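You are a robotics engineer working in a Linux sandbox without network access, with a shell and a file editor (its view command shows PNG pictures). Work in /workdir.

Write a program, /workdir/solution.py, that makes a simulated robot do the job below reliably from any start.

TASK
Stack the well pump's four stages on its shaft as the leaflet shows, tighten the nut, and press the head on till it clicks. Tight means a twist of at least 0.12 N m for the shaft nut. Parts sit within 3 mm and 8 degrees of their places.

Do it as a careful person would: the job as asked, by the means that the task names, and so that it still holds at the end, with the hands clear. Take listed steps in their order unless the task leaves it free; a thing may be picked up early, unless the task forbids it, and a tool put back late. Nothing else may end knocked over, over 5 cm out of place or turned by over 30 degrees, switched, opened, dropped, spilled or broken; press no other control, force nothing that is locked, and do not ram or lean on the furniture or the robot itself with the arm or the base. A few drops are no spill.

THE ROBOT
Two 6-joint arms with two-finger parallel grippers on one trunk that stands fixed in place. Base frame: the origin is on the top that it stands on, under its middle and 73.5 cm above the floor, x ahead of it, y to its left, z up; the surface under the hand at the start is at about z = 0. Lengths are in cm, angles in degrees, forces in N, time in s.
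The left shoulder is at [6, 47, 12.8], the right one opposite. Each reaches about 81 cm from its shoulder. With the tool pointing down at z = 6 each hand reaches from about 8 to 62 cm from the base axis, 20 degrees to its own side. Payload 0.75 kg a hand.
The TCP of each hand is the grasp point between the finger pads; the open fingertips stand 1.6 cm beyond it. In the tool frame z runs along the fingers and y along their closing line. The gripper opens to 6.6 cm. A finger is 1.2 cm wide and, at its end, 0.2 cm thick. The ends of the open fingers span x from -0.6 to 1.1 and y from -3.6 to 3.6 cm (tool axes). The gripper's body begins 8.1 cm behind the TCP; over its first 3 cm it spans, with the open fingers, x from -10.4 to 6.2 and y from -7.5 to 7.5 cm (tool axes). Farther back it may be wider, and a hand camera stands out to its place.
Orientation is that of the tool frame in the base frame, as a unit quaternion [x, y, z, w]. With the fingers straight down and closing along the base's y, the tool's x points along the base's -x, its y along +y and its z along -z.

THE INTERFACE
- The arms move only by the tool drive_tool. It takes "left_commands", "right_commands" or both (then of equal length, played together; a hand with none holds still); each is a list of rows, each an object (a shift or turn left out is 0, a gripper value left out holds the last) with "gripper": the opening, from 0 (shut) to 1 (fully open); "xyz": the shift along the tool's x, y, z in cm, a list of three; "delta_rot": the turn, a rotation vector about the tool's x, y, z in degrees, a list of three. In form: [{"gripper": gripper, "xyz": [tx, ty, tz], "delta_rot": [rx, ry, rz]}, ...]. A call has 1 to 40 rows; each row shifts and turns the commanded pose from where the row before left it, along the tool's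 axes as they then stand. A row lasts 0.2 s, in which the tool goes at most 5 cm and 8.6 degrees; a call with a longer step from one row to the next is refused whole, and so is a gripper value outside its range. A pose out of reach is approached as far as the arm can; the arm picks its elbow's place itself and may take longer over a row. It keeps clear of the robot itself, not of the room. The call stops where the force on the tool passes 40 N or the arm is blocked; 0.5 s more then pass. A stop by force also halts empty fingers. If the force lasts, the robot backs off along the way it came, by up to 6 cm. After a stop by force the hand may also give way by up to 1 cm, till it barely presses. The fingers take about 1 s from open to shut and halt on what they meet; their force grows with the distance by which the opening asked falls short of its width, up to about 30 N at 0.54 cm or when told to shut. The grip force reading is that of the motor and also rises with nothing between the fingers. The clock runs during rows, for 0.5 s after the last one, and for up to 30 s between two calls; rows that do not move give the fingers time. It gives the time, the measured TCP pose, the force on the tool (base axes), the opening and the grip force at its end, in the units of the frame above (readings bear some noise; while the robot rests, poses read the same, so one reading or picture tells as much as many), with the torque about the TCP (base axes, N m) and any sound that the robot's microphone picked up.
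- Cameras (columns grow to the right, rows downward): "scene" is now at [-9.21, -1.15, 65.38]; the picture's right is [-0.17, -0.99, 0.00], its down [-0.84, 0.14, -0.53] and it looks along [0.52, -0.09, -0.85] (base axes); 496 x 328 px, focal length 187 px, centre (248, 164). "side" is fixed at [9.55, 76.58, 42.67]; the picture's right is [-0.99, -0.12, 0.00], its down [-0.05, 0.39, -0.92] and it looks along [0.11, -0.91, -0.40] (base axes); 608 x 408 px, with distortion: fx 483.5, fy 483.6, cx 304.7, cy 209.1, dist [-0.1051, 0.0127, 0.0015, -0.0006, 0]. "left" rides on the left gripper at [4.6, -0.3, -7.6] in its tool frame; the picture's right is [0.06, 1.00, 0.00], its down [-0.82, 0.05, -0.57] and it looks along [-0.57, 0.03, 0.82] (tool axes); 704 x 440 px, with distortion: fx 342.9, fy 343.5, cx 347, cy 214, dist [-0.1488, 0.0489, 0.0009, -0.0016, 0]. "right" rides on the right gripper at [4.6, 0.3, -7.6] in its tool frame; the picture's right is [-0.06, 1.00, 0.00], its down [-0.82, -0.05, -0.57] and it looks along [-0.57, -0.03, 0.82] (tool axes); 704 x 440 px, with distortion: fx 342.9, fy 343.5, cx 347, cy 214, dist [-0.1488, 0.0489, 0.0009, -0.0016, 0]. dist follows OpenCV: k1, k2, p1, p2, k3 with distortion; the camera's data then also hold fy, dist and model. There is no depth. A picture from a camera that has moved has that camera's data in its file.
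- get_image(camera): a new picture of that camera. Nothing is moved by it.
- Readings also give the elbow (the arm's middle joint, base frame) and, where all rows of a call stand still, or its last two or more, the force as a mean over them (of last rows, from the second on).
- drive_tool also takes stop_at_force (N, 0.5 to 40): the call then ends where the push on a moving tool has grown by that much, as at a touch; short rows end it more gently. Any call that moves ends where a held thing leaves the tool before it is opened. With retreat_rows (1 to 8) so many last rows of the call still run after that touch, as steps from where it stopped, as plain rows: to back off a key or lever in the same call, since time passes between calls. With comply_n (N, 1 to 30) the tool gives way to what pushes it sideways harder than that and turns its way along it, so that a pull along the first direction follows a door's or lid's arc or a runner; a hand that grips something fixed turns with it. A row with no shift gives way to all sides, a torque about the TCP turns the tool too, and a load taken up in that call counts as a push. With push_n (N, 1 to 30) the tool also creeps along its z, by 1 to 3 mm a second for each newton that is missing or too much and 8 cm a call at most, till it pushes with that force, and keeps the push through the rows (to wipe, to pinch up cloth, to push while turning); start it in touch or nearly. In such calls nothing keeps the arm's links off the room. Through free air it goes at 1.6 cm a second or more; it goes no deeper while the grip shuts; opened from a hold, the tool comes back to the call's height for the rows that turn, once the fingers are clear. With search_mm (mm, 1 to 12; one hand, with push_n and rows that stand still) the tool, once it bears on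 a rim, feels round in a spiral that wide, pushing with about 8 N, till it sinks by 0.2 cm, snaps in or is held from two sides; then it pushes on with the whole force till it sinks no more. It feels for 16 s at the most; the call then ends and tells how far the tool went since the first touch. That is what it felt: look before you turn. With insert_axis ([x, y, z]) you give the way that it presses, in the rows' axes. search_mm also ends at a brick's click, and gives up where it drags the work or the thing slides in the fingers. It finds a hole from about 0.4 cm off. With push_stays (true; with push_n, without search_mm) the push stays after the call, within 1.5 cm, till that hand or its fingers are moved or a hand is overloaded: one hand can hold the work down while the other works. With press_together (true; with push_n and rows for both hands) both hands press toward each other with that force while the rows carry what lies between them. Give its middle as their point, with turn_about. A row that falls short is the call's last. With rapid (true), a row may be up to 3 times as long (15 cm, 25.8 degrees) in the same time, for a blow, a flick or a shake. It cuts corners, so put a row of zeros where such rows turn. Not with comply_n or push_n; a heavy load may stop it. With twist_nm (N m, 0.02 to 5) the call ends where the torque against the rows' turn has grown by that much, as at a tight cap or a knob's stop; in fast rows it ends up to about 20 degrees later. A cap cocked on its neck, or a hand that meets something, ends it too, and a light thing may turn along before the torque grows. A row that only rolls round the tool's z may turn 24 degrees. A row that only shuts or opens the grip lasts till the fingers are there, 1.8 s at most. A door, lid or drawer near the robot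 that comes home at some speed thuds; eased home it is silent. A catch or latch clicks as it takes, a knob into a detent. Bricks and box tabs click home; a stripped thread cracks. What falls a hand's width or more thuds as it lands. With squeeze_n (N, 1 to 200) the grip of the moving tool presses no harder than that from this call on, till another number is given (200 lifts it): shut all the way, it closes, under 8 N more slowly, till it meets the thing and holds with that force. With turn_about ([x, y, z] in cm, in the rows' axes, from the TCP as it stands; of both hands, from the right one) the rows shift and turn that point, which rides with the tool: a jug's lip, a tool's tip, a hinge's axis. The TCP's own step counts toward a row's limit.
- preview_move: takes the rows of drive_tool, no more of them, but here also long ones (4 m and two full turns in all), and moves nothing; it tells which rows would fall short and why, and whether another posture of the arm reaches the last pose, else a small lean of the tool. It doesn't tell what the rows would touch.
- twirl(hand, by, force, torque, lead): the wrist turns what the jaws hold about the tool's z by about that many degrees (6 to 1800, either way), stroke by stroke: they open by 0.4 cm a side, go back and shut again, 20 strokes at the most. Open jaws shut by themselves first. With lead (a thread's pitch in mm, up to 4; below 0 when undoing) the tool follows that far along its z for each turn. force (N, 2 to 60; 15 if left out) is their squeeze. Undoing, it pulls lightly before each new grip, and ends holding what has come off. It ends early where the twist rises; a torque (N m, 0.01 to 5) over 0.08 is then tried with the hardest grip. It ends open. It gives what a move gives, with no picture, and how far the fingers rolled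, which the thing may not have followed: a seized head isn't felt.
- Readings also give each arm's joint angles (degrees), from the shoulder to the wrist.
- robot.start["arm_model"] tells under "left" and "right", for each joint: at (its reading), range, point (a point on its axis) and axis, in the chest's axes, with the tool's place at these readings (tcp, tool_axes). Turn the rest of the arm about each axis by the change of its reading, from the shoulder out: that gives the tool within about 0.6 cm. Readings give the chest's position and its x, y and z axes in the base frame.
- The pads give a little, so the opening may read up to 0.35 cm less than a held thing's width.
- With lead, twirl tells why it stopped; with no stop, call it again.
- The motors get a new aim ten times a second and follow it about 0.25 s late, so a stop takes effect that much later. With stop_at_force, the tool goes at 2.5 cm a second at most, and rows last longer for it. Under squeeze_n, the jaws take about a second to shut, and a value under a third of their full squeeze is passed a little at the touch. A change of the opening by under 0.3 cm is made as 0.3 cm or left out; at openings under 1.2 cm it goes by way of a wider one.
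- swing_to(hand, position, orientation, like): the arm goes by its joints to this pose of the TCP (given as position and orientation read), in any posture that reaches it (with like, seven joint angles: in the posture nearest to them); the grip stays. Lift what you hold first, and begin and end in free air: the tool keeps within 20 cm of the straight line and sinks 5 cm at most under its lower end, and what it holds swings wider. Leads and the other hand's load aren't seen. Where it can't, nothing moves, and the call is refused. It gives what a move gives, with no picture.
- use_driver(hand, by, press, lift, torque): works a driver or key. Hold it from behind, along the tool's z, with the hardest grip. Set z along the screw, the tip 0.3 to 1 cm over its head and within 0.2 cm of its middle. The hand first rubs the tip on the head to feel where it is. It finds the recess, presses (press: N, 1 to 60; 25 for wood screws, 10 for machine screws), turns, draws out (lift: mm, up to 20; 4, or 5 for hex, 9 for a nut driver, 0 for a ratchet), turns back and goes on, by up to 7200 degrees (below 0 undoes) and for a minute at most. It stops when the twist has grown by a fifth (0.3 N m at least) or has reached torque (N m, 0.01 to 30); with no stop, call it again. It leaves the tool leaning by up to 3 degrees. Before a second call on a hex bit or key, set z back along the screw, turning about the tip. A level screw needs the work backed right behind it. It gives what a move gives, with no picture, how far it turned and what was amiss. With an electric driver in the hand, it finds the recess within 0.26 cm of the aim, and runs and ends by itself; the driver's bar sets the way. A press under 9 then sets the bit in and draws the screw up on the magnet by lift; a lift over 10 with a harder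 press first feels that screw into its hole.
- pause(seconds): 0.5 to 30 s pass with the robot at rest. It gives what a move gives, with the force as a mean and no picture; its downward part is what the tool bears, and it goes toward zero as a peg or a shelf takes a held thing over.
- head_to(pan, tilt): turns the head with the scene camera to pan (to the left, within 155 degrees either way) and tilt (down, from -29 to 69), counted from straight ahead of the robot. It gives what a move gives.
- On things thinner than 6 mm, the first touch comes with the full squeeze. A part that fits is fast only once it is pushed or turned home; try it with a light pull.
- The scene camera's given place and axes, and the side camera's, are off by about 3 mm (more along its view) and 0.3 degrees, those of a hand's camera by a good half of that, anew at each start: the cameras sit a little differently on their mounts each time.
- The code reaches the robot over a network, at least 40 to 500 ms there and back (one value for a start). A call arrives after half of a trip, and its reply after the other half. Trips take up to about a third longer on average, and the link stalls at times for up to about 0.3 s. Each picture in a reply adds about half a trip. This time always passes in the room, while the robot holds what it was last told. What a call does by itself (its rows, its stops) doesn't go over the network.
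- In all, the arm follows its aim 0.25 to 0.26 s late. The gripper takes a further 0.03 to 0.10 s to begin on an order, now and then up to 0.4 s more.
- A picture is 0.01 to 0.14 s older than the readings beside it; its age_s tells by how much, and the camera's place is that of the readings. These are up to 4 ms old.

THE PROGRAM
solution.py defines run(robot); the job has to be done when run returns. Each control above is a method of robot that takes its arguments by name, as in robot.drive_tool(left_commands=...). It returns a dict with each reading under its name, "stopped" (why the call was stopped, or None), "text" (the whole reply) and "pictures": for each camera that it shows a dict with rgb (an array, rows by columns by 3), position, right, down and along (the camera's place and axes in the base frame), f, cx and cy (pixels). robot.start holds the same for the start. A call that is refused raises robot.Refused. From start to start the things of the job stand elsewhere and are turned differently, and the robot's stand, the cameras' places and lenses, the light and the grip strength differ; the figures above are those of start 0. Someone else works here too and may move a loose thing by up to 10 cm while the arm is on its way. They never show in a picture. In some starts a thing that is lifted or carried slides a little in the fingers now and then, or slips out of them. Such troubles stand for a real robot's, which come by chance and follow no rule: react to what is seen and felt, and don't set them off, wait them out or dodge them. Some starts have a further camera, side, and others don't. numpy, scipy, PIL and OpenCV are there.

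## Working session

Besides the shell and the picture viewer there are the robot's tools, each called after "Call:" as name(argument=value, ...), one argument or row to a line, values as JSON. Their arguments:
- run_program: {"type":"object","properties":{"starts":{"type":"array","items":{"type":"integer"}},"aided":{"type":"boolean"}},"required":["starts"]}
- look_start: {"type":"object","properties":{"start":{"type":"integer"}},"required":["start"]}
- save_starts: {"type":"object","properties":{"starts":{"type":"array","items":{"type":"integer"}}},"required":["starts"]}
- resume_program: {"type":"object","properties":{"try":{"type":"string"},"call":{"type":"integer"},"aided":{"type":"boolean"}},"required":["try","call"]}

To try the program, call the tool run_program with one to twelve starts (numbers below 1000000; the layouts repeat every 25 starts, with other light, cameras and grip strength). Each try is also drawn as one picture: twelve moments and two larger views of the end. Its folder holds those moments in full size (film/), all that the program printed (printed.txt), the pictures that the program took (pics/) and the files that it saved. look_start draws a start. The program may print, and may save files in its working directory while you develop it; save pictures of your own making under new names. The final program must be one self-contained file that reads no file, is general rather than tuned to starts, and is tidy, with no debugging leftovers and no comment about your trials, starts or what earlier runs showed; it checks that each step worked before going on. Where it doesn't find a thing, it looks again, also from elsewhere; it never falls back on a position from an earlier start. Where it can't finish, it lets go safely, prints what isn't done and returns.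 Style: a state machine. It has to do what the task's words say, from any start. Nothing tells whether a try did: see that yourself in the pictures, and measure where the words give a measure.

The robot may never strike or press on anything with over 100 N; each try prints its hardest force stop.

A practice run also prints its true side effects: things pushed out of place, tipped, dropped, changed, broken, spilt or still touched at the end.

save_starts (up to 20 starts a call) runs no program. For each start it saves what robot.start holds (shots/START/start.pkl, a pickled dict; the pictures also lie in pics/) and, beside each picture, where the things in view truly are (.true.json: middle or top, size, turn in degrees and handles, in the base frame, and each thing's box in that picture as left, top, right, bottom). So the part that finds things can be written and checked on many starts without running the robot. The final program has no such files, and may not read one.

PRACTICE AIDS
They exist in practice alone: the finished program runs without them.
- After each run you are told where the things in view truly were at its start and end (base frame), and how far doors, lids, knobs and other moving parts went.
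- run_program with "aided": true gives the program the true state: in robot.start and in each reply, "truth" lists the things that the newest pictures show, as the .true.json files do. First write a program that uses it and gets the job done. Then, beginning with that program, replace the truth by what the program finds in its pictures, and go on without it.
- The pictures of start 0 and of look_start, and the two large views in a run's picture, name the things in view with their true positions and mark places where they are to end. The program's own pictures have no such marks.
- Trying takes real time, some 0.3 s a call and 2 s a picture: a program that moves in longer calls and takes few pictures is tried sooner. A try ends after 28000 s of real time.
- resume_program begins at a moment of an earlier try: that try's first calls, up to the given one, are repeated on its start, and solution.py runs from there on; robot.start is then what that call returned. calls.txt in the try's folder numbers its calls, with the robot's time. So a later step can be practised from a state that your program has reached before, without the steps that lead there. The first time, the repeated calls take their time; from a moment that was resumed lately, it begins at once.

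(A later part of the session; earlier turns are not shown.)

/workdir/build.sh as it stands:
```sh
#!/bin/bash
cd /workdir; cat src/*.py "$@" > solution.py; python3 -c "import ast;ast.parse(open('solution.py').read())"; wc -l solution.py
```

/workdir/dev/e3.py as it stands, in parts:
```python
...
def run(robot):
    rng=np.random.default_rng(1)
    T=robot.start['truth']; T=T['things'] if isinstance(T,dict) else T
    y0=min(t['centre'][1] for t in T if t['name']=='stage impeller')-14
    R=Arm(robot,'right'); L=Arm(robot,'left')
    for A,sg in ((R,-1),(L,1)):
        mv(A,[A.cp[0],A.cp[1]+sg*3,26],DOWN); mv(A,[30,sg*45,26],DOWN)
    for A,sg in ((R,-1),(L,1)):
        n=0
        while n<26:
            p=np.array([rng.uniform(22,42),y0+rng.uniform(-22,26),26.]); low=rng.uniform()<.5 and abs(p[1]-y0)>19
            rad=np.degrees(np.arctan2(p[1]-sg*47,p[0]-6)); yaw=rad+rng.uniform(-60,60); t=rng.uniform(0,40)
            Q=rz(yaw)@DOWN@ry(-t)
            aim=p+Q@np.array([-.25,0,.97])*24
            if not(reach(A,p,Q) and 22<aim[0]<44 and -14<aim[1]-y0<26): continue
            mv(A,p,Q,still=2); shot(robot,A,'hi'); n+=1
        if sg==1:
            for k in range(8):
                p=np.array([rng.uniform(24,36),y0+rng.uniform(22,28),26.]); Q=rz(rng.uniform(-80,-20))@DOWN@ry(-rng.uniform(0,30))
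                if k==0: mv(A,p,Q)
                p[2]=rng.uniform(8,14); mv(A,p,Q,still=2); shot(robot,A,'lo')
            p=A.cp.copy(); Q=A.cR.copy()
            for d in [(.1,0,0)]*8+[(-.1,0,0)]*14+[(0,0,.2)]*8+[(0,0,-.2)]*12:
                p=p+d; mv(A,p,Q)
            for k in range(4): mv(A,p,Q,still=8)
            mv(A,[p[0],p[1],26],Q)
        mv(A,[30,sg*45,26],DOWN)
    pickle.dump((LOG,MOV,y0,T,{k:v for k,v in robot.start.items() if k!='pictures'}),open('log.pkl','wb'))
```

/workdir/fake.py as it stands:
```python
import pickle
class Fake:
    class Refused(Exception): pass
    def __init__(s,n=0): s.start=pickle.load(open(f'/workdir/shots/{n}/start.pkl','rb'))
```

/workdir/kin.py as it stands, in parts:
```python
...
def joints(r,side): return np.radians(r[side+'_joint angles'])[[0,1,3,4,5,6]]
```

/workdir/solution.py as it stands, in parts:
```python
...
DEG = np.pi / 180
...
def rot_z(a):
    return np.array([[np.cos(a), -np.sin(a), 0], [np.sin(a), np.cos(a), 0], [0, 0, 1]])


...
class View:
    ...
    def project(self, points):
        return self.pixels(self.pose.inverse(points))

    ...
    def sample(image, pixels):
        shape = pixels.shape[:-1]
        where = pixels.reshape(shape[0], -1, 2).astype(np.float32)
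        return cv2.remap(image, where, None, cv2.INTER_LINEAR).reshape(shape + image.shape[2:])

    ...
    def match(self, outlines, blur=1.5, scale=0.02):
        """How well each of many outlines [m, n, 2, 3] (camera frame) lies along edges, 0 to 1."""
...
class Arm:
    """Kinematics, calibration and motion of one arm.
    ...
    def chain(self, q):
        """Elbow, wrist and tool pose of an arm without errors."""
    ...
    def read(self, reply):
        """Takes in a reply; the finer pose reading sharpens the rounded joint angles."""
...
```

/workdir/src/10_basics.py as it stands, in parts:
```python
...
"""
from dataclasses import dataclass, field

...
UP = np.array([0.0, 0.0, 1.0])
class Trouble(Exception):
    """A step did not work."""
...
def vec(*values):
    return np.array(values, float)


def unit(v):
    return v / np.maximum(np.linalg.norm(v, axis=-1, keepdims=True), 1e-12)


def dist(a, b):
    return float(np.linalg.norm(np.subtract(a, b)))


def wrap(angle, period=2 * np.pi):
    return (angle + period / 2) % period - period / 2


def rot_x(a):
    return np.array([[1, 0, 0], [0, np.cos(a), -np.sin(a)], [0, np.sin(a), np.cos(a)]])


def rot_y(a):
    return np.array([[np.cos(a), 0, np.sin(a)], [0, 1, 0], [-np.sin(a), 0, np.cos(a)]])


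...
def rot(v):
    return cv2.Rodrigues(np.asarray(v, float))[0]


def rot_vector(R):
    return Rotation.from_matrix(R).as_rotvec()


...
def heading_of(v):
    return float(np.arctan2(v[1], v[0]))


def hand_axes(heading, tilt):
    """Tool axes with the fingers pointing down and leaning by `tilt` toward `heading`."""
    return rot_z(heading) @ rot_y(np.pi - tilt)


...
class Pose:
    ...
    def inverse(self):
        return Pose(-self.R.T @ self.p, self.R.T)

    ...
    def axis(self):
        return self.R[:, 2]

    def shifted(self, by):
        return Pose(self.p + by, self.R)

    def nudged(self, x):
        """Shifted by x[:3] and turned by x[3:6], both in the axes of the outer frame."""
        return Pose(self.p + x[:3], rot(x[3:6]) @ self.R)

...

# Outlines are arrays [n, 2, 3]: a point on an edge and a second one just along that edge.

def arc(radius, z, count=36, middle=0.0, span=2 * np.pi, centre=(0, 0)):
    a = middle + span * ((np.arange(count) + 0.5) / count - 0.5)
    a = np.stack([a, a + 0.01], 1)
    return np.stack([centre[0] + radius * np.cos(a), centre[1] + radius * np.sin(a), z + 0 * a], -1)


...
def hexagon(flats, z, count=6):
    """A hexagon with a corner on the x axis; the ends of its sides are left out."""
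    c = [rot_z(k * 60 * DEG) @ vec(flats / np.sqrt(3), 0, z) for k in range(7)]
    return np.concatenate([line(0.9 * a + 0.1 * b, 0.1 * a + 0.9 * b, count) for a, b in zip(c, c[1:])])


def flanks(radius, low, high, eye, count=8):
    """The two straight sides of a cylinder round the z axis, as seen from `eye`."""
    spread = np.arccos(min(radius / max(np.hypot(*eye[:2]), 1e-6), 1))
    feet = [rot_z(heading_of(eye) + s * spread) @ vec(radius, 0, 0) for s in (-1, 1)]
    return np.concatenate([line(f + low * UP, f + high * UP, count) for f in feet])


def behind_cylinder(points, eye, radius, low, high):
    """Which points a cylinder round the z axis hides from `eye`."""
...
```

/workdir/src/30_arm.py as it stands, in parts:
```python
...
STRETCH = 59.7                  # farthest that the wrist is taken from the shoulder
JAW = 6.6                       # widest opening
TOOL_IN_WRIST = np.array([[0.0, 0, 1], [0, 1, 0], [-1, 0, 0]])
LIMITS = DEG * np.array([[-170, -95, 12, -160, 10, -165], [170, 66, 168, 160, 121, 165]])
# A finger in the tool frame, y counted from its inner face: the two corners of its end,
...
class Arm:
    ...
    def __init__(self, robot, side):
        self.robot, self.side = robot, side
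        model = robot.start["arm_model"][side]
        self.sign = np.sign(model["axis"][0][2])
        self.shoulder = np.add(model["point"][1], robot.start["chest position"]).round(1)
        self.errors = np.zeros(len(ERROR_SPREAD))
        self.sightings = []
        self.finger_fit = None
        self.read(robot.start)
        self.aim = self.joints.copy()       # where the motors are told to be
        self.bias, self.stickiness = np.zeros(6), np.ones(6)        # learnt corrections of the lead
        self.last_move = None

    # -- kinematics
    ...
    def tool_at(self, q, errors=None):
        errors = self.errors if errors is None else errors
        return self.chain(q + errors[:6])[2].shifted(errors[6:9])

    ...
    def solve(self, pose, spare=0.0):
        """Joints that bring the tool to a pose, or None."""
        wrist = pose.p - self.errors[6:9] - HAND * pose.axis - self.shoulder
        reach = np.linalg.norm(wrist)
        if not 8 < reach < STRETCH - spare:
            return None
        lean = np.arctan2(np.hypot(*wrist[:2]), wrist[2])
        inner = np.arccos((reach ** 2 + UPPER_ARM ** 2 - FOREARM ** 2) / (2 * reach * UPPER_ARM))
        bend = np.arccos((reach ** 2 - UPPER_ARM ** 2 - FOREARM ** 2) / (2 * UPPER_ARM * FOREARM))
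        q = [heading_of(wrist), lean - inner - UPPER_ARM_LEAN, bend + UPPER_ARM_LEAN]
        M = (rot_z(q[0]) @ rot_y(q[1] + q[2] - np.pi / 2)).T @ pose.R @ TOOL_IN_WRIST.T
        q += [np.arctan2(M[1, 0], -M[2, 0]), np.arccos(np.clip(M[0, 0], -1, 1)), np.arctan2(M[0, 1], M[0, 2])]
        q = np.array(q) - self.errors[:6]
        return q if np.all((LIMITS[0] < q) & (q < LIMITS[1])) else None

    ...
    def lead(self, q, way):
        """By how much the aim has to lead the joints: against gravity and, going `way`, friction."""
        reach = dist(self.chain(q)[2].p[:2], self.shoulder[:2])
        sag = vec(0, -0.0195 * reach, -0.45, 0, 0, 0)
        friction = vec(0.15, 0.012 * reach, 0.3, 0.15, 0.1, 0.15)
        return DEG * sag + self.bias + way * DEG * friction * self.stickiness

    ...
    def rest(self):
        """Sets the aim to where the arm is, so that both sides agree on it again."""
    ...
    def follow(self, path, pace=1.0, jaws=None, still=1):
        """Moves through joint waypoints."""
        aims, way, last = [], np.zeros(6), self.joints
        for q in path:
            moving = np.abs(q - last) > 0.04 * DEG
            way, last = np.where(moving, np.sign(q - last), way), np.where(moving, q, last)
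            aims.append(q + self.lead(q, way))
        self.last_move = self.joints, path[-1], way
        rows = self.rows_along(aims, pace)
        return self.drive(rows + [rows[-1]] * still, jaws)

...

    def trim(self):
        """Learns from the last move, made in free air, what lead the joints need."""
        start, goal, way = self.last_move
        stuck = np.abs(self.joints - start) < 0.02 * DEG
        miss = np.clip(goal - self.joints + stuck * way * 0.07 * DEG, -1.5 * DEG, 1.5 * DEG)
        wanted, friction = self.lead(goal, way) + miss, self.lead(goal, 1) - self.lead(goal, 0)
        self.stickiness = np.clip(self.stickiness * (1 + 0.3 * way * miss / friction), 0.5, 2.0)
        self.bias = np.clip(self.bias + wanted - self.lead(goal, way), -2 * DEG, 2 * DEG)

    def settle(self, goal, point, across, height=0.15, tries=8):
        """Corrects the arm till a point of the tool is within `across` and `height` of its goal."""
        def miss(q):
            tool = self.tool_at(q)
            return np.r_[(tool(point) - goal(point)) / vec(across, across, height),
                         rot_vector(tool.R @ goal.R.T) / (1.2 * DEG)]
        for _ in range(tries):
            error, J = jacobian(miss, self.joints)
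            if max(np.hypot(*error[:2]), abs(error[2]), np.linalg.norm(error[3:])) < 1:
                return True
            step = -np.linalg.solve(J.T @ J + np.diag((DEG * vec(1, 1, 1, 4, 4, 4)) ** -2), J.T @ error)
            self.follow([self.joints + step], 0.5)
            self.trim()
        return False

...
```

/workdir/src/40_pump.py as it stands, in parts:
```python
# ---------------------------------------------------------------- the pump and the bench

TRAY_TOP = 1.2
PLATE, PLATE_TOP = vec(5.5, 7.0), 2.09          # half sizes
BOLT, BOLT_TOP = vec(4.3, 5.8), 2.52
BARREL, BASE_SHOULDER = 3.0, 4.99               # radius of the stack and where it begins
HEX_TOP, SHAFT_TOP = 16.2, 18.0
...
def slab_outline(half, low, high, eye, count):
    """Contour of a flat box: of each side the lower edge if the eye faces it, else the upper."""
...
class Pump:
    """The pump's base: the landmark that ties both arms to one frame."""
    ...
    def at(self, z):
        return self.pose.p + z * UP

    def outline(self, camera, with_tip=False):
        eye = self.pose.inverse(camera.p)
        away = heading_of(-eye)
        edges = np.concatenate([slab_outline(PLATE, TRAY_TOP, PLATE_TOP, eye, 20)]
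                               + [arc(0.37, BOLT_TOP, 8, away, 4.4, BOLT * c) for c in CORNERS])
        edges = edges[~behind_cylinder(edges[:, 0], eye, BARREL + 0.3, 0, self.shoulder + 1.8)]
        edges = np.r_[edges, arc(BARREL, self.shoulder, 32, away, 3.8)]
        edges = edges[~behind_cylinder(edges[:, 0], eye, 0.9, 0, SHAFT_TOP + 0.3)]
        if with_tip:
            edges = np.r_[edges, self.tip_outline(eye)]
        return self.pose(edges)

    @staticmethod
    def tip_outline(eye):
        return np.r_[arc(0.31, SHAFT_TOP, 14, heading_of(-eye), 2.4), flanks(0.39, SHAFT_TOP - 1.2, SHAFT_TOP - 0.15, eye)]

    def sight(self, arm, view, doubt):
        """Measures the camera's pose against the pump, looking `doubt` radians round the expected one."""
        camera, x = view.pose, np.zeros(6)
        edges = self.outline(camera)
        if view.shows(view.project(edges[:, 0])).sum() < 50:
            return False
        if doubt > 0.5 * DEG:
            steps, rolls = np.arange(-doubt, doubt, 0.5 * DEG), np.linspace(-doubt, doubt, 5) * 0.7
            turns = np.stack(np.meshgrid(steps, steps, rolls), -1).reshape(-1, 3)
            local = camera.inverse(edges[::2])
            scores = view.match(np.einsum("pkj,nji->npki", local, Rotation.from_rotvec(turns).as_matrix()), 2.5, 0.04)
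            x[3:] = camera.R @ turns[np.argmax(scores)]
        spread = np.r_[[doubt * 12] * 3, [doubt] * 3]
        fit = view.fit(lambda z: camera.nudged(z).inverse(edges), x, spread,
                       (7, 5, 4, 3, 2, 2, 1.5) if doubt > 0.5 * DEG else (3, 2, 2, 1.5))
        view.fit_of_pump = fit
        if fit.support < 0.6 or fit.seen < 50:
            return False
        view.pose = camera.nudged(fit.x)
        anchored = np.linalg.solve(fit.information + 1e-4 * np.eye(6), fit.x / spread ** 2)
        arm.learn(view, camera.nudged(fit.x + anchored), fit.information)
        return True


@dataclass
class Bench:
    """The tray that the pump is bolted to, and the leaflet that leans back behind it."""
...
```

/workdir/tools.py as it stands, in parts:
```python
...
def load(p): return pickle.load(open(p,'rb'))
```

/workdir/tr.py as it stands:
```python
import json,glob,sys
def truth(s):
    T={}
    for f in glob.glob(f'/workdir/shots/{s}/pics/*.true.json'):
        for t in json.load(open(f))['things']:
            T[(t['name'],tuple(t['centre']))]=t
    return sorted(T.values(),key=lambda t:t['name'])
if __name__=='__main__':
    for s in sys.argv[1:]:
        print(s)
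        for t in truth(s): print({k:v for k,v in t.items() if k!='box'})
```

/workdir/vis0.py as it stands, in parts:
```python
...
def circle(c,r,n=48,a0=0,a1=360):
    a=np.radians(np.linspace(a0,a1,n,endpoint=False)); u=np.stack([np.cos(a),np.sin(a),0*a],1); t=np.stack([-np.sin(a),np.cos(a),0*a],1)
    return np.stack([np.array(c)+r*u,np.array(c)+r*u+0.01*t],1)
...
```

```bash
cd /workdir && python3 - <<'E'
exec(open('solution.py').read())
from fake import Fake
np.set_printoptions(suppress=True,linewidth=200)
A=Arm(Fake(),'right')
D=pickle.load(open('runs/010_start0/d.pkl','rb'))
last=None
for j,a,q in D:
    if last is not None and np.abs(q-last).max()>0.08*DEG:
        print(j,'aim',((a-D[0][1])/DEG).round(2)[[0,3,4]],'q-aim',((q-a)/DEG).round(2),'dq',((q-last)/DEG).round(2),'err',(rot_z(-50*DEG)@(A.chain(q)[2].p-A.chain(a)[2].p)).round(2))
    last=q
E
```

```text
4 aim [0.  0.  0.2] q-aim [-0.05  0.04  1.03 -0.17 -0.3   0.22] dq [-0.01  0.03 -0.03  0.03 -0.1   0.  ] err [-0.21 -0.1  -0.71]
4 aim [0.  0.  0.3] q-aim [ 0.05  0.18  1.   -0.39 -0.06  0.32] dq [ 0.1   0.15 -0.03 -0.22  0.33  0.1 ] err [-0.24 -0.08 -0.85]
4 aim [0.  0.  0.5] q-aim [ 0.09  0.2   0.88 -0.41 -0.16  0.32] dq [-0.    0.03 -0.09 -0.    0.08 -0.  ] err [-0.18 -0.05 -0.76]
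4 aim [0.  0.  0.7] q-aim [ 0.1   0.47  0.41 -0.17  0.46  0.32] dq [-0.01  0.26 -0.47  0.26  0.83 -0.02] err [-0.16  0.02 -0.76]
4 aim [0.  0.  0.7] q-aim [ 0.09  0.55  0.3  -0.1   0.48  0.2 ] dq [-0.01 -0.   -0.01  0.07  0.   -0.12] err [-0.11  0.03 -0.75]
4 aim [0.  0.  0.5] q-aim [-0.03  0.58  0.31  0.21  0.21  0.03] dq [-0.12 -0.    0.01  0.31 -0.45 -0.16] err [-0.03  0.03 -0.73]
4 aim [0.  0.  0.2] q-aim [-0.01  0.58  0.3  -0.18  0.37  0.03] dq [ 0.02 -0.   -0.02 -0.39 -0.13 -0.  ] err [-0.07 -0.07 -0.76]
4 aim [ 0.   0.  -0.1] q-aim [-0.04  0.59  0.32 -0.07  0.39  0.04] dq [-0.03 -0.    0.02  0.11 -0.28  0.  ] err [-0.08 -0.06 -0.79]
4 aim [0.  0.  0.3] q-aim [-0.03  0.59  0.48 -0.01 -0.02  0.04] dq [ 0.01 -0.01  0.16 -0.01 -0.01  0.02] err [-0.01 -0.03 -0.82]
4 aim [0.  0.  0.6] q-aim [-0.04  0.61  0.51 -0.17  0.14  0.03] dq [-0.02  0.02 -0.01 -0.16  0.45 -0.02] err [-0.06 -0.09 -0.89]
4 aim [0. 0. 1.] q-aim [ 0.03  0.6   0.5  -0.26 -0.26  0.13] dq [ 0.08 -0.    0.   -0.09  0.    0.11] err [ 0.06 -0.04 -0.8 ]
4 aim [0.  0.  1.1] q-aim [ 0.08  0.55  0.54 -0.08  0.4   0.11] dq [ 0.04 -0.05  0.03  0.18  0.75 -0.02] err [-0.16  0.03 -0.9 ]
3 aim [0.  0.3 1.1] q-aim [ 0.06  0.58  0.48 -0.21  0.11  0.12] dq [-0.01  0.02 -0.02  0.15 -0.28 -0.04] err [-0.05 -0.01 -0.84]
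3 aim [0.  0.8 1.1] q-aim [ 0.07  0.62  0.4  -0.4   0.17  0.13] dq [-0.01  0.04 -0.07  0.31  0.06  0.  ] err [-0.04 -0.06 -0.82]
3 aim [0.  1.  1.1] q-aim [ 0.09  0.63  0.4  -0.58  0.08  0.13] dq [ 0.01  0.01 -0.01 -0.02 -0.08  0.  ] err [-0.   -0.1  -0.81]
3 aim [0.  1.1 1.1] q-aim [ 0.09  0.64  0.39 -0.45  0.17  0.24] dq [ 0.01  0.01 -0.01  0.23  0.09  0.1 ] err [-0.03 -0.05 -0.83]
3 aim [0.  1.1 1.1] q-aim [ 0.08  0.65  0.34 -0.19  0.24  0.23] dq [-0.02  0.   -0.02  0.19  0.01  0.01] err [-0.03  0.01 -0.82]
3 aim [0.  1.  1.1] q-aim [ 0.06  0.65  0.31 -0.11  0.39  0.23] dq [-0.02  0.   -0.03 -0.02  0.16 -0.01] err [-0.07  0.01 -0.83]
3 aim [0.  0.9 1.1] q-aim [ 0.07  0.66  0.3  -0.01  0.39  0.13] dq [ 0.    0.   -0.02  0.01  0.   -0.1 ] err [-0.07  0.05 -0.82]
3 aim [0.  0.8 1.1] q-aim [ 0.06  0.64  0.28 -0.22  0.37  0.12] dq [-0.   -0.01 -0.02 -0.31 -0.02 -0.01] err [-0.06 -0.01 -0.79]
3 aim [0.  0.5 1.1] q-aim [0.08 0.68 0.21 0.06 0.28 0.1 ] dq [ 0.01  0.   -0.   -0.02 -0.11 -0.02] err [-0.    0.08 -0.76]
3 aim [0.  0.3 1.1] q-aim [ 0.1   0.68  0.24 -0.19  0.08  0.11] dq [ 0.    0.    0.02 -0.4  -0.2  -0.01] err [ 0.05  0.03 -0.74]
3 aim [0.  0.2 1.1] q-aim [ 0.1   0.69  0.27 -0.09 -0.03  0.12] dq [ 0.    0.01  0.03 -0.   -0.11  0.  ] err [ 0.08  0.06 -0.75]
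3 aim [ 0.  -0.1  1.1] q-aim [0.08 0.71 0.31 0.19 0.15 0.12] dq [-0.03  0.02 -0.03 -0.02  0.24  0.01] err [ 0.01  0.12 -0.83]
3 aim [ 0.  -0.2  1.1] q-aim [0.1  0.69 0.32 0.   0.   0.04] dq [ 0.02 -0.03  0.01 -0.29 -0.15 -0.08] err [ 0.05  0.08 -0.79]
3 aim [0.  0.3 1.1] q-aim [ 0.09  0.67  0.43 -0.1   0.22  0.02] dq [-0.    0.    0.03  0.4   0.24 -0.03] err [-0.05  0.04 -0.89]
3 aim [0.  0.7 1.1] q-aim [ 0.16  0.69  0.34 -0.47  0.28  0.15] dq [ 0.06  0.01 -0.04  0.02  0.01  0.13] err [-0.04 -0.01 -0.86]
3 aim [0.  0.8 1.1] q-aim [0.16 0.69 0.31 0.06 0.28 0.12] dq [-0.   -0.   -0.03  0.64 -0.   -0.03] err [-0.04  0.15 -0.84]
0 aim [0.2 1.2 1.1] q-aim [ 0.07  0.73  0.27 -0.39  0.18  0.22] dq [ 0.11  0.04 -0.03 -0.1  -0.01  0.06] err [ 0.03 -0.05 -0.82]
0 aim [0.25 1.2  1.1 ] q-aim [ 0.03  0.74  0.26 -0.39  0.18  0.34] dq [ 0.    0.01 -0.01 -0.   -0.    0.12] err [ 0.03 -0.09 -0.82]
0 aim [0.35 1.2  1.1 ] q-aim [ 0.11  0.69  0.31 -0.51  0.19  0.49] dq [ 0.17 -0.05  0.04 -0.13  0.    0.15] err [ 0.   -0.06 -0.82]
0 aim [0.5 1.2 1.1] q-aim [-0.05  0.69  0.31 -0.4   0.19  0.25] dq [-0.02 -0.   -0.    0.17  0.01 -0.26] err [ 0.01 -0.15 -0.82]
0 aim [0.6 1.2 1.1] q-aim [ 0.06  0.77  0.22 -0.41  0.2   0.26] dq [ 0.2   0.06 -0.06 -0.01  0.    0.01] err [ 0.04 -0.07 -0.82]
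0 aim [0.4 1.2 1.1] q-aim [ 0.25  0.77  0.21 -0.37  0.19  0.16] dq [-0.   -0.    0.02  0.04 -0.01 -0.1 ] err [ 0.04  0.1  -0.81]
0 aim [0.3 1.2 1.1] q-aim [ 0.15  0.75  0.21 -0.21  0.2  -0.07] dq [-0.2  -0.01  0.01  0.16  0.01 -0.23] err [ 0.04  0.07 -0.8 ]
0 aim [0.25 1.2  1.1 ] q-aim [ 0.19  0.76  0.22 -0.41  0.21  0.35] dq [-0.01  0.01  0.   -0.2   0.01  0.41] err [ 0.04  0.04 -0.81]
0 aim [0.3 1.2 1.1] q-aim [ 0.12  0.8   0.09 -0.5   0.29  0.53] dq [ 0.1   0.01 -0.01 -0.08 -0.    0.23] err [ 0.06 -0.05 -0.77]
0 aim [0.45 1.2  1.1 ] q-aim [-0.02  0.78  0.1  -0.42  0.27  0.24] dq [ 0.01 -0.03 -0.01  0.08 -0.02 -0.3 ] err [ 0.07 -0.14 -0.76]
0 aim [0.6 1.2 1.1] q-aim [-0.01  0.79  0.09 -0.43  0.25  0.23] dq [ 0.15  0.   -0.   -0.   -0.01 -0.01] err [ 0.08 -0.13 -0.76]
```

```bash
cd /workdir
python3 - <<'E'
s=open('src/30_arm.py').read()
a=s.index("    def trim(self):"); b=s.index("    def settle(")
s=s[:a]+'''    def trim(self):
        """Learns from the last move, made in free air, what lead the joints need."""
        miss = self.target - self.joints
        if np.abs(miss).max() > 4 * DEG:
            self.bias[:] = 0
            self.rest()
            raise Trouble(f"the {self.side} arm did not get where it was sent")
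        self.bias = np.clip(self.bias + 0.5 * miss, -2 * DEG, 2 * DEG)

'''+s[b:]
s=s.replace("        self.last_move = self.joints, path[-1], way\n","        self.target = path[-1]\n")
s=s.replace('''        self.bias, self.stickiness = np.zeros(6), np.ones(6)        # learnt corrections of the lead
        self.last_move = None
''','''        self.target = self.joints.copy()    # where the last move was meant to end
        self.bias = np.zeros(6)             # learnt correction of the aim's lead
''')
s=s.replace('''        friction = vec(0.15, 0.012 * reach, 0.3, 0.15, 0.1, 0.15)
        return DEG * sag + self.bias + way * DEG * friction * self.stickiness''','''        friction = vec(0.12, 0.011 * reach, 0.25, 0.1, 0.08, 0.08)
        return DEG * (sag + way * friction) + self.bias''')
s=s.replace("        if not 8 < reach < STRETCH - spare:\n","        if not 14 < reach < STRETCH - spare or np.hypot(*wrist[:2]) < 10:\n")
s=s.replace("[170, 66, 168, 160, 121, 165]","[170, 66, 162, 160, 121, 165]")
open('src/30_arm.py','w').write(s)

s=open('src/40_pump.py').read()
a=s.index("@dataclass\nclass Bench:")
s=s[:a]+'''def find_pump(view):
    """The pump's dark plate on the wooden tray in a scene picture, or None."""
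    cell = 0.25
    xs, ys = np.arange(8, 64, cell), np.arange(-75, 75, cell)
    grid = np.stack([*np.meshgrid(xs, ys), np.full((len(ys), len(xs)), TRAY_TOP)], -1)
    top = view.sample(view.rgb, view.project(grid)).astype(np.float32)
    red, blue = top[..., 0], top[..., 2]
    wood = cv2.morphologyEx(((red > 1.35 * blue) & (red > 60)).astype(np.uint8), cv2.MORPH_OPEN, np.ones((13, 13)))
    count, labels, stats, _ = cv2.connectedComponentsWithStats(wood)
    if count < 2:
        return None
    wood = labels == 1 + np.argmax(stats[1:, cv2.CC_STAT_AREA])
    box = cv2.boxPoints(cv2.minAreaRect(grid[wood][:, :2].astype(np.float32))).astype(float)
    tray = Pose(np.r_[box.mean(0), 0], rot_z(wrap(heading_of(box[1] - box[0]), np.pi / 2)))
    half = np.abs(tray.inverse(np.c_[box, np.zeros(4)])[0, :2])
    on_tray = np.all(np.abs(tray.inverse(grid)[..., :2]) < half - 1, -1)
    dark = (on_tray & (red < 1.15 * blue) & (red < 0.5 * np.median(red[wood]))).astype(np.float32)
    share = cv2.blur(dark, tuple((2 * PLATE / cell).astype(int)))
    if share.max() < 0.4 or half.prod() < 0.4 * TRAY.prod():
        return None
    guess = Pose(grid.reshape(-1, 3)[np.argmax(share)] * vec(1, 1, 0), tray.R)
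    edges = guess(slab_outline(PLATE, TRAY_TOP, PLATE_TOP, guess.inverse(view.pose.p), 16))
    shifts = level_shifts(3.5, cell)
    guess = guess.shifted(shifts[np.argmax(view.match(view.pose.inverse(edges + shifts[:, None, None]), 1, 0.1))])
    edges = slab_outline(PLATE, TRAY_TOP, PLATE_TOP, guess.inverse(view.pose.p), 16)

    def placed(x):
        return guess.nudged(vec(x[0], x[1], 0, 0, 0, x[2]))
    fit = view.fit(lambda x: view.pose.inverse(placed(x)(edges)), np.zeros(3), (1, 1, 0.1), (2, 1.5, 1.5))
    return Pump(placed(fit.x)) if fit.support > 0.6 else None


'''
s=s.replace("TRAY_TOP = 1.2\nPLATE, PLATE_TOP = vec(5.5, 7.0), 2.09          # half sizes","TRAY, TRAY_TOP = vec(16.35, 43.85), 1.2         # half sizes\nPLATE, PLATE_TOP = vec(5.5, 7.0), 2.09")
s=s.replace("# ---------------------------------------------------------------- the pump and the bench","# ---------------------------------------------------------------- the pump")
s=s.replace('''    def outline(self, camera, with_tip=False):''','''    def on_tray(self, point):
        """How far a point lies within the edges of the pump's tray; negative if off it."""
        return np.min(TRAY - np.abs(self.pose.inverse(point)[..., :2]), -1)

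    def outline(self, camera):''')
s=s.replace('''        if with_tip:
            edges = np.r_[edges, self.tip_outline(eye)]
''','')
a=s.index("    @staticmethod\n    def tip_outline"); b=s.index("    def sight(")
s=s[:a]+'''    def find_tip(self, view, hidden):
        """Where the shaft's axis is seen, at the foot of the pump; `hidden` tells what a part covers."""
        eye = self.pose.inverse(view.pose.p)
        edges = self.pose(np.r_[arc(0.31, SHAFT_TOP, 14, heading_of(-eye), 2.4),
                                flanks(0.39, SHAFT_TOP - 1.2, SHAFT_TOP - 0.15, eye, 12)])
        edges = edges[~hidden(edges[:, 0])]
        if len(edges) < 12:
            return self.pose.p
        fit = view.fit(lambda x: view.pose.inverse(edges + x), np.zeros(3), (0.08, 0.08, 0.04), (4, 3, 2, 2))
        view.fit_of_tip = fit
        return self.pose.p + fit.x * vec(1, 1, 0) if fit.support > 0.6 else self.pose.p

'''+s[b:]
open('src/40_pump.py','w').write(s)

s=open('src/10_basics.py').read()
s=s.replace('''# Outlines are arrays''','''def level_shifts(reach, step):
    """Horizontal shifts on a grid within a circle."""
    steps = step * np.arange(-int(reach / step), int(reach / step) + 1)
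    shifts = np.stack(np.meshgrid(steps, steps, [0]), -1).reshape(-1, 3)
    return shifts[np.linalg.norm(shifts, axis=1) <= reach]


# Outlines are arrays''')
open('src/10_basics.py','w').write(s)
E
cat > src/50_parts.py <<'E'
# ---------------------------------------------------------------- the parts

@dataclass(frozen=True)
class Kind:
    """A kind of part.  Its frame has the origin at the middle of its foot and z along its bore."""
    name: str
    radius: float
    height: float
    wall: float                 # height of its outer wall
    grip: float                 # height of the fingertips on it
    width: float                # between the fingers
    rings: tuple                # round edges seen from above: (radius, height)
    hexagon: float = 0.0        # width across the flats of the hexagon on its top
    keyed: bool = False         # its hexagon has to line up with the shaft's
    reversible: bool = False    # either end may be up

    @property
    def gripped_by_flats(self):
        return self.width == self.hexagon

    def outline(self, eye):
        """Its edges as seen from `eye`, both in its own frame."""
        if self.reversible and eye[2] < self.height / 2:
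            return self.outline(self.upended(eye)) * vec(1, -1, -1) + self.height * UP
        edges = [arc(radius, z, int(14 + 12 * radius)) for radius, z in self.rings]
        if self.hexagon:
            edges.append(hexagon(self.hexagon, self.height, int(4 + self.hexagon)))
        edges = np.concatenate(edges)
        crown = max([self.hexagon / 2] + [radius for radius, z in self.rings if z == self.height])
        return edges[~behind_cylinder(edges[:, 0], eye, crown, 0, self.height - 0.02)
                     | (np.hypot(*edges[:, 0, :2].T) < crown)]

    @property
    def upended(self):
        return Pose(self.height * UP, rot_x(np.pi))

    def cloud(self):
        return np.concatenate([arc(self.radius, z, 16)[:, 0] for z in (0, self.height)])


IMPELLER = Kind("impeller", 2.5, 1.2, 1.2, 0.3, 5.0, ((2.5, 1.2), (1.5, 1.2), (1.0, 1.2)), 1.04, keyed=True)
SPACER = Kind("spacer", 0.8, 1.2, 1.2, 0.5, 1.6, ((0.8, 1.2), (0.61, 1.2)), reversible=True)
DIFFUSER = Kind("diffuser", 3.0, 2.8, 2.4, 1.1, 6.0, ((3.0, 2.4), (2.7, 2.8), (0.86, 2.8)))
BUSH = Kind("bush", 0.9, 1.6, 1.6, 0.6, 1.8, ((0.9, 1.6), (0.61, 1.6)), reversible=True)
SPIDER = Kind("spider", 3.0, 2.6, 2.2, 1.0, 6.0, ((3.0, 2.2), (2.7, 2.6), (2.35, 2.6), (1.4, 2.0), (0.93, 2.0)))
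WASHER = Kind("washer", 0.9, 0.2, 0.2, -0.25, 1.8, ((0.9, 0.2), (0.43, 0.2)), reversible=True)
NUT = Kind("nut", 0.87, 1.6, 1.6, 0.7, 1.5, ((0.46, 1.6),), 1.5, reversible=True)
HEAD = Kind("head", 3.0, 4.1, 2.3, 3.1, 3.7, ((3.0, 2.3), (2.7, 2.6), (1.3, 4.1)), 3.7, keyed=True)

# The leaflet's order, with the height at which each part's foot comes to sit.
STACK = [(kind, seat + 2.4 * stage) for stage in range(4)
         for kind, seat in ((IMPELLER, 5.4), (SPACER, 6.6), (DIFFUSER, 5.0))]
STACK += [(BUSH, 15.0), (SPIDER, 14.6), (WASHER, 16.6), (NUT, 16.8), (HEAD, 16.8)]


@dataclass(eq=False)
class Part:
    kind: Kind
    pose: Pose
    support: float = 0.0        # share of its outline that the last picture bore out

    @property
    def middle(self):
        return self.pose(self.kind.height / 2 * UP)

    @property
    def lying(self):
        return abs(self.pose.axis[2]) < 0.5

    def edges(self, view):
        return self.pose(self.kind.outline(self.pose.inverse(view.pose.p)))

    def hides(self, points, view):
        kind, local = self.kind, self.pose.inverse
        return behind_cylinder(local(points), local(view.pose.p), kind.radius + 0.1, -0.1, kind.height)

    def best_of(self, view, poses, blur):
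        """Takes on the pose whose outline matches the picture best."""
        edges = self.kind.outline(self.pose.inverse(view.pose.p))
        scores = view.match(np.array([(view.pose.inverse * pose)(edges) for pose in poses]), blur)
        self.pose = poses[np.argmax(scores)]

    def refine(self, view, expected, frame, spread):
        """Fits the pose; it is expected within `spread` of `expected`, along and about a frame's axes."""
        edges, local = self.kind.outline(self.pose.inverse(view.pose.p)), frame.inverse * expected

        def placed(x):
            return frame * Pose(x[:3], rot(x[3:])) * local
        start = frame.inverse * self.pose * local.inverse
        fit = view.fit(lambda x: (view.pose.inverse * placed(x))(edges), np.r_[start.p, rot_vector(start.R)], spread)
        self.pose, self.support = placed(fit.x), fit.support if fit.seen > 0.4 * len(edges) else 0.0

    def find_spin(self, view):
        if self.kind.hexagon:
            self.best_of(view, [self.pose * Pose(np.zeros(3), rot_z(a * DEG)) for a in range(-30, 30, 4)], 1.0)

    def locate(self, view, reach):
        """Measures a resting part that is expected within `reach` of its pose."""
        self.best_of(view, [self.pose.shifted(s) for s in level_shifts(reach, 0.08 + 0.03 * reach)], 1.5)
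        self.find_spin(view)
        lean = (4 if self.kind.radius > 2 else 0.5) * DEG
        self.refine(view, self.pose, Pose(self.pose.p), (0.5, 0.5, 0.1, lean, lean, 10 * DEG))

    def locate_held(self, view, tool):
        """Measures a part between the fingers, where it may have slid and swung."""
        expected, across = self.pose, tool.R[:, 1]
        frame = Pose(tool(PAD), np.c_[unit(np.cross(across, expected.axis)), across,
                                      unit(expected.axis - across * (across @ expected.axis))])
        moves = [Pose(vec(x, 0, z), rot_y(a * DEG)) for x in np.linspace(-0.6, 0.6, 13)
                 for z in np.linspace(-0.6, 0.4, 6) for a in range(-18, 19, 6)]
        self.best_of(view, [frame * move * frame.inverse * expected for move in moves], 2.0)
        self.find_spin(view)
        spin = (10 if self.kind.hexagon else 0.1) * DEG
        self.refine(view, expected, frame, (0.2, 0.05, 0.12, 1.5 * DEG, 4 * DEG, spin))


E
cat > src/60_room.py <<'E'
# ---------------------------------------------------------------- room to move

# What stands on the table, in the pump's frame: x, y, half length, half width, rounding, height.
FIXTURES = ([(0, 0, *TRAY, 0, TRAY_TOP), (0, 0, *PLATE, 0, BOLT_TOP), (-3, 31.5, 1.3, 0.4, 0, 2.0)]
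            + [(0, y, 4.5, 0, 0.5, 4.8) for y in (-43.1, 43.1)]
            + [(8.8, y, 0, 0, 0.5, 1.9) for y in (12, 17, 22, 27)])
LEAFLET_FOOT, LEAFLET_HALF_WIDTH, LEAFLET_LEAN = 19.0, 22.0, 30 * DEG
# The gripper's body in the tool frame: rail, two cameras and neck.
HAND_BOXES = [((-3.3, -7.5, -11.3), (3.0, 7.5, -7.9)), ((3.0, -0.9, -9.5), (6.2, 0.9, -7.3)),
              ((-11.5, -2.6, -14.8), (-5.7, 2.6, -10.0)), ((-5.7, -3.0, -22.0), (2.5, 3.0, -11.3))]
# Sections of a finger: z, x from and to, y from and to, margin to keep.
FINGER_SECTIONS = np.array([[1.6, -0.14, 0.76, 0, 0.27, 0.0], [-2.0, -1.45, 1.6, 0.36, 1.75, 0.2],
                            [-5.5, -2.8, 2.8, 0.7, 2.9, 0.4], [-7.9, -2.8, 2.8, 0.9, 3.2, 0.5]])


@lru_cache(maxsize=None)
def hand_cloud(opening):
    """Points on the hand in the tool frame, each with the margin that it is to keep."""
    points = []
    for low, high in HAND_BOXES:
        grid = np.stack(np.meshgrid(*[np.linspace(a, b, int((b - a) / 1.3) + 2) for a, b in zip(low, high)]), -1)
        skin = grid[np.any(np.isclose(grid, low) | np.isclose(grid, high), -1)]
        points += [(*p, 0.7) for p in skin]
    for z in 1.6 - 9.5 * np.linspace(0, 1, 13) ** 1.5:
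        _, x0, x1, y0, y1, margin = [np.interp(-z, -FINGER_SECTIONS[:, 0], c) for c in FINGER_SECTIONS.T]
        points += [(x, side * (y + opening / 2), z, margin)
                   for x in np.linspace(x0, x1, 3) for y in (y0, y1) for side in (-1, 1)]
    return np.array(points)


class Room:
    """What the arms have to keep clear of: the fixtures, the pump, the robot and the loose parts."""

    def __init__(self, pump, arms, parts):
        posts = FIXTURES + [(0, 0, 0, 0, BARREL, pump.shoulder + 0.4), (0, 0, 0, 0, 0.58, SHAFT_TOP)]
        round_ones = [(np.zeros(3), 6.5, 70)] + [(arm.shoulder, r, h) for arm in arms for r, h in ((11, 8), (8, 19))]
        for part in parts:
            cloud = part.pose(part.kind.cloud())
            round_ones.append((part.middle, np.hypot(*(cloud - part.middle)[:, :2].T).max(), cloud[:, 2].max()))
        posts += [(*pump.pose.inverse(p)[:2], 0, 0, radius, height) for p, radius, height in round_ones]
        self.posts, self.frame = np.array(posts), pump.pose.inverse

    def gaps(self, points):
        """Distance of each point from the nearest thing; negative inside it."""
        p, posts = self.frame(points), self.posts
        posts = posts[np.all(np.abs(posts[:, :2] - p[:, :2].mean(0))
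                             < posts[:, 2:4] + posts[:, 4:5] + np.ptp(p[:, :2], axis=0) + 4, 1)
                      & (posts[:, 5] > p[:, 2].min() - 4)]
        beyond = np.abs(p[:, None, :2] - posts[:, :2]) - posts[:, 2:4]
        side = np.hypot(*np.maximum(beyond, 0).T).T + np.minimum(beyond.max(2), 0) - posts[:, 4]
        above = p[:, 2:] - posts[:, 5]
        gaps = np.hypot(np.maximum(side, 0), np.maximum(above, 0)) + np.minimum(np.maximum(side, above), 0)
        leaflet = np.maximum((LEAFLET_FOOT - p[:, 0]) * np.cos(LEAFLET_LEAN) + p[:, 2] * np.sin(LEAFLET_LEAN),
                             np.abs(p[:, 1]) - LEAFLET_HALF_WIDTH)
        return np.minimum(np.minimum(gaps.min(1, initial=4), leaflet), p[:, 2])

    def clearances(self, arm, q, opening, load=None):
        """Room left round the fingertips with their load, and round the rest of the arm."""
        cloud, tool = hand_cloud(round(opening, 1)), arm.tool_at(q)
        gaps, tips = self.gaps(tool(cloud[:, :3])) - cloud[:, 3], cloud[:, 2] > -1
        elbow, wrist, _ = arm.chain(q)
        body = min(gaps[~tips].min(), self.gaps(np.linspace(wrist, elbow, 12)[:7]).min(initial=4) - 3.0)
        if load is not None:
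            return min(gaps[tips].min(), self.gaps(tool(load)).min()), body
        return gaps[tips].min(), body

    def route(self, arm, goal, opening, load=None):
        """Joint waypoints from where the arm is to `goal` that keep clear of everything."""
        def clearance(q):
            return min(self.clearances(arm, q, opening, load))

        def raised(q, height):
            tool = arm.tool_at(q)
            inward = -unit((tool.p - arm.shoulder) * vec(1, 1, 0))
            for back in (0, -3, 3, -6, 6, 9, 12):
                lifted = arm.solve(tool.shifted(max(height - tool.p[2], 0) * UP + back * inward))
                if lifted is not None:
                    return lifted
            return q

        def shortfall(path):
            worst = 0.0
            for a, b in zip(path, path[1:]):
                for q in np.linspace(a, b, int(travel_time(a, b) / (2.2 * DEG)) + 2)[1:]:
                    here = arm.tool_at(q).p
                    wanted = min([1.8] + [gap - 0.15 + 0.2 * dist(here, end) for end, gap in ends])
                    worst = max(worst, wanted - clearance(q))
                    if worst > best[0]:
                        return worst
            return worst

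        def travel_time(a, b):
            return np.abs((a - b) * vec(1, 1, 1, 0.5, 0.5, 0.3)).max()
        start = arm.joints
        ends = [(arm.tool_at(q).p, clearance(q)) for q in (start, goal)]
        paths = [[start] + [raised(q, h) for q, h in ((start, first), (goal, second)) if h > arm.tool_at(q).p[2] + 1]
                 + [goal] for first in (0, 11, 17, 24, 28) for second in (0, 11, 17, 24, 28)]
        best = 0.6, None
        for path in sorted(paths, key=lambda path: sum(map(travel_time, path, path[1:]))):
            lack = shortfall(path)
            if lack < best[0]:
                best = lack, path[1:]
            if lack == 0:
                break
        if best[1] is None:
            raise Trouble(f"no clear way for the {arm.side} arm")
        return best[1]


# ---------------------------------------------------------------- grasps

LOOK_BACK = 5.0                 # how far the hand stands back from a grasp to look at the part
HOVER = SHAFT_TOP + 2.5         # height of a part's foot while it is lined up with the shaft


@dataclass
class Grasp:
    arm: Arm
    held: Pose                  # the part in the tool frame
    upended: bool               # a lying part is taken with its foot as its top
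    spin: float                 # how the part is turned on the shaft
    opening: float

    def tool_on(self, part):
        return (part.pose * part.kind.upended if self.upended else part.pose) * self.held.inverse


def stood_back(tool, by=LOOK_BACK):
    return tool.shifted(-by * tool.axis)


def posture_cost(room, arm, poses, opening):
    """How awkward some tool poses are; infinite if one is out of reach or touches anything."""
    postures = [arm.solve(pose, spare=0.5) for pose in poses]
    if any(q is None for q in postures):
        return np.inf
    cost = 0.0
    for q in postures:
        tips, body = room.clearances(arm, q, opening)
        if tips < -0.15 or body < 0:
            return np.inf
        stretch = dist(arm.chain(q)[1], arm.shoulder)
        cost = max(cost, 0.3 * q[3] ** 2 + 0.15 * q[5] ** 2 + (max(stretch - 54, 0) / 5) ** 2
                   + 8 * max(25 * DEG - q[4], 0) + 12 * max(0.3 - tips, 0) + 1.5 * max(1 - body, 0))
    return cost


def plan_grasp(room, pump, arms, part, seat, near=None):
    """The least awkward way to take a part and set it on the shaft; `near` favours a tool pose."""
    kind = part.kind
    opening = min(kind.width + 1.1, JAW)

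    def tool_in_part(spin, tilt):
        axes = hand_axes(spin * DEG, tilt * DEG)
        return Pose((kind.height / 2 if part.lying else kind.grip) * UP - axes @ PAD, axes)

    @lru_cache(maxsize=None)
    def placing_cost(arm, heading, tilt):
        tools = [Pose(pump.at(z), pump.pose.R) * tool_in_part(heading, tilt) for z in (seat + 0.5, HOVER)]
        return posture_cost(room, arm, tools + [stood_back(tools[0], 4)], opening)

    if part.lying:
        level = heading_of(part.pose.R[2, :2]) / DEG
        ways = [(upended, (-level if upended else level) + side, tilt) for upended in (False, True)
                for side in (0, 180) for tilt in (-65, -55, -45, 45, 55, 65)]
    else:
        ways = [(False, spin, tilt) for spin in range(0, 360, 60 if kind.gripped_by_flats else 15)
                for tilt in (-40, -20, 0, 10, 16, 22, 28, 32, 36, 40, 44, 48, 52)]
    options = []
    for upended, spin, tilt in ways:
        grasp = Grasp(None, tool_in_part(spin, tilt).inverse, upended, 0.0, opening)
        tool = grasp.tool_on(part)
        cost = ((tilt - 16) / 22) ** 2 if not part.lying else (abs(tilt) - 45) / 20
        if near:
            cost += 1.5 * np.linalg.norm(rot_vector(tool.R @ near.R.T))
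        options += [(cost, arm, grasp, tool, spin, tilt) for arm in arms if arm.solve(tool) is not None]
    best = np.inf, None
    for cost, arm, grasp, tool, spin, tilt in sorted(options, key=lambda option: option[0]):
        if cost >= best[0]:
            break
        headings = range(spin % 60, 360, 60) if kind.keyed else range(0, 360, 15)
        placing, heading = min((placing_cost(arm, heading, tilt), heading) for heading in headings)
        if cost + placing < best[0]:
            cost += placing + posture_cost(room, arm, [tool, stood_back(tool), tool.shifted(3 * UP)], opening)
            if cost < best[0]:
                best = cost, replace(grasp, arm=arm, spin=(heading - spin) * DEG)
    return best


E
sed -i 's/^from dataclasses import dataclass, field$/from dataclasses import dataclass, field, replace\nfrom functools import lru_cache/' src/10_basics.py
sed -i 's/^JAW = 6.6 .*/JAW = 6.6                       # widest opening\nPAD = vec(0.31, 0, 1.6)         # the point between the fingertips, in the tool frame/' src/30_arm.py
cat > t_plan.py <<'E'
import time,sys
exec(open('solution.py').read())
from fake import Fake
from tr import truth
KINDS={'stage impeller':IMPELLER,'steel spacer':SPACER,'stage diffuser':DIFFUSER,'bronze bush':BUSH,'bearing spider':SPIDER,'shaft washer':WASHER,'shaft nut':NUT}
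def true_parts(T,y0):
    parts=[]
    for t in T:
        k=KINDS.get(t['name'],HEAD); c=np.array(t['centre']); tilt=t['tilt']
        R=rot_z(t['yaw']*DEG)
        if 60<tilt<120: R=rot_y(-np.pi/2)
        elif 3<tilt<60: R=rot_y(tilt*DEG*np.sign(c[0]-35))@R
        parts.append(Part(k,Pose(c-R[:,2]*k.height/2,R)))
    return parts
if __name__=='__main__':
  for s in map(int,sys.argv[1:]):
    T=truth(s); y0=[t for t in T if t['name']=='shaft washer'][0]['centre'][1]-31.5
    parts=true_parts(T,y0); pump=Pump(Pose(vec(35.2,y0,0))); F=Fake(s); arms=[Arm(F,'right'),Arm(F,'left')]
    out=[]; t0=time.time()
    for kind,seat in STACK:
        c=[p for p in parts if p.kind is kind]
        if not c: out.append(kind.name[:3]+':none'); continue
        res=[(plan_grasp(Room(pump,arms,[o for o in parts if o is not p]),pump,arms,p,seat),p) for p in c]
        (cost,g),p=min(res,key=lambda r:r[0][0])
        if g is None: out.append(f'{kind.name[:3]}:FAIL{p.middle.round(0)}'); parts.remove(p); continue
        tl=g.tool_on(p)
        out.append(f"{kind.name[:3]}{'L' if p.lying else ''}:{g.arm.side[0]}{np.arctan2(-g.held.R[0,2],-g.held.R[2,2])/DEG:.0f}/{cost:.1f}")
        parts.remove(p)
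        if kind.radius==3: pump.shoulder=seat+kind.wall
    print(s,y0,' '.join(out),'%.1fs'%(time.time()-t0))
E
./build.sh; python3 t_plan.py 0 1 2 4 14
```

```text
959 solution.py
0 -10.0 imp:r32/1.1 spa:r32/1.7 dif:r32/1.5 imp:r32/0.9 spa:r16/0.3 dif:r22/1.1 imp:r16/0.0 spa:r36/2.4 dif:r16/0.0 imp:r32/0.8 spa:l36/2.7 dif:r0/0.8 bus:r36/1.4 spi:r16/0.0 was:FAIL[32. 22.  2.] nut:r16/0.0 hea:none 10.7s
1 -10.0 imp:r32/1.1 spa:l36/2.2 dif:r32/1.4 imp:r32/0.9 spa:l36/2.3 dif:r22/1.1 imp:r16/0.0 spa:r28/7.0 dif:r16/0.0 imp:r32/0.8 spa:FAIL[53. 17.  1.] dif:r16/0.2 bus:l36/2.4 spi:r16/0.4 was:FAIL[32. 22.  2.] nut:r16/0.1 hea:none 12.3s
2 -10.0 imp:r32/1.1 spa:r32/1.5 dif:l36/1.5 imp:r32/0.9 spa:r10/0.5 dif:r22/1.1 imp:r16/0.0 spa:l36/2.8 dif:r16/0.0 imp:r32/0.8 spaL:r65/4.3 dif:r10/0.2 bus:l36/2.3 spi:r16/0.0 was:FAIL[32. 22.  2.] nut:r16/0.1 hea:none 11.4s
4 0.0 imp:r36/0.9 spa:l32/1.5 dif:r32/1.1 imp:l32/1.3 spa:l22/0.2 dif:r32/1.0 imp:l22/0.2 spa:l22/0.3 dif:r22/0.2 imp:l22/0.3 spa:l22/0.4 dif:r22/0.3 bus:l22/1.0 spi:r22/0.2 was:FAIL[32. 32.  2.] nut:r22/0.2 hea:none 10.7s
14 -15.0 imp:r32/1.2 spa:r32/1.5 dif:r32/1.6 imp:r32/0.9 spa:r16/0.0 dif:r22/1.0 imp:r16/0.0 spaL:l-55/2.3 dif:r16/0.0 imp:r16/0.0 spa:r48/4.8 dif:r32/1.6 busL:l55/1.2 spi:r16/0.0 was:FAIL[32. 16.  2.] nut:r16/0.0 hea:none 9.7s
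```

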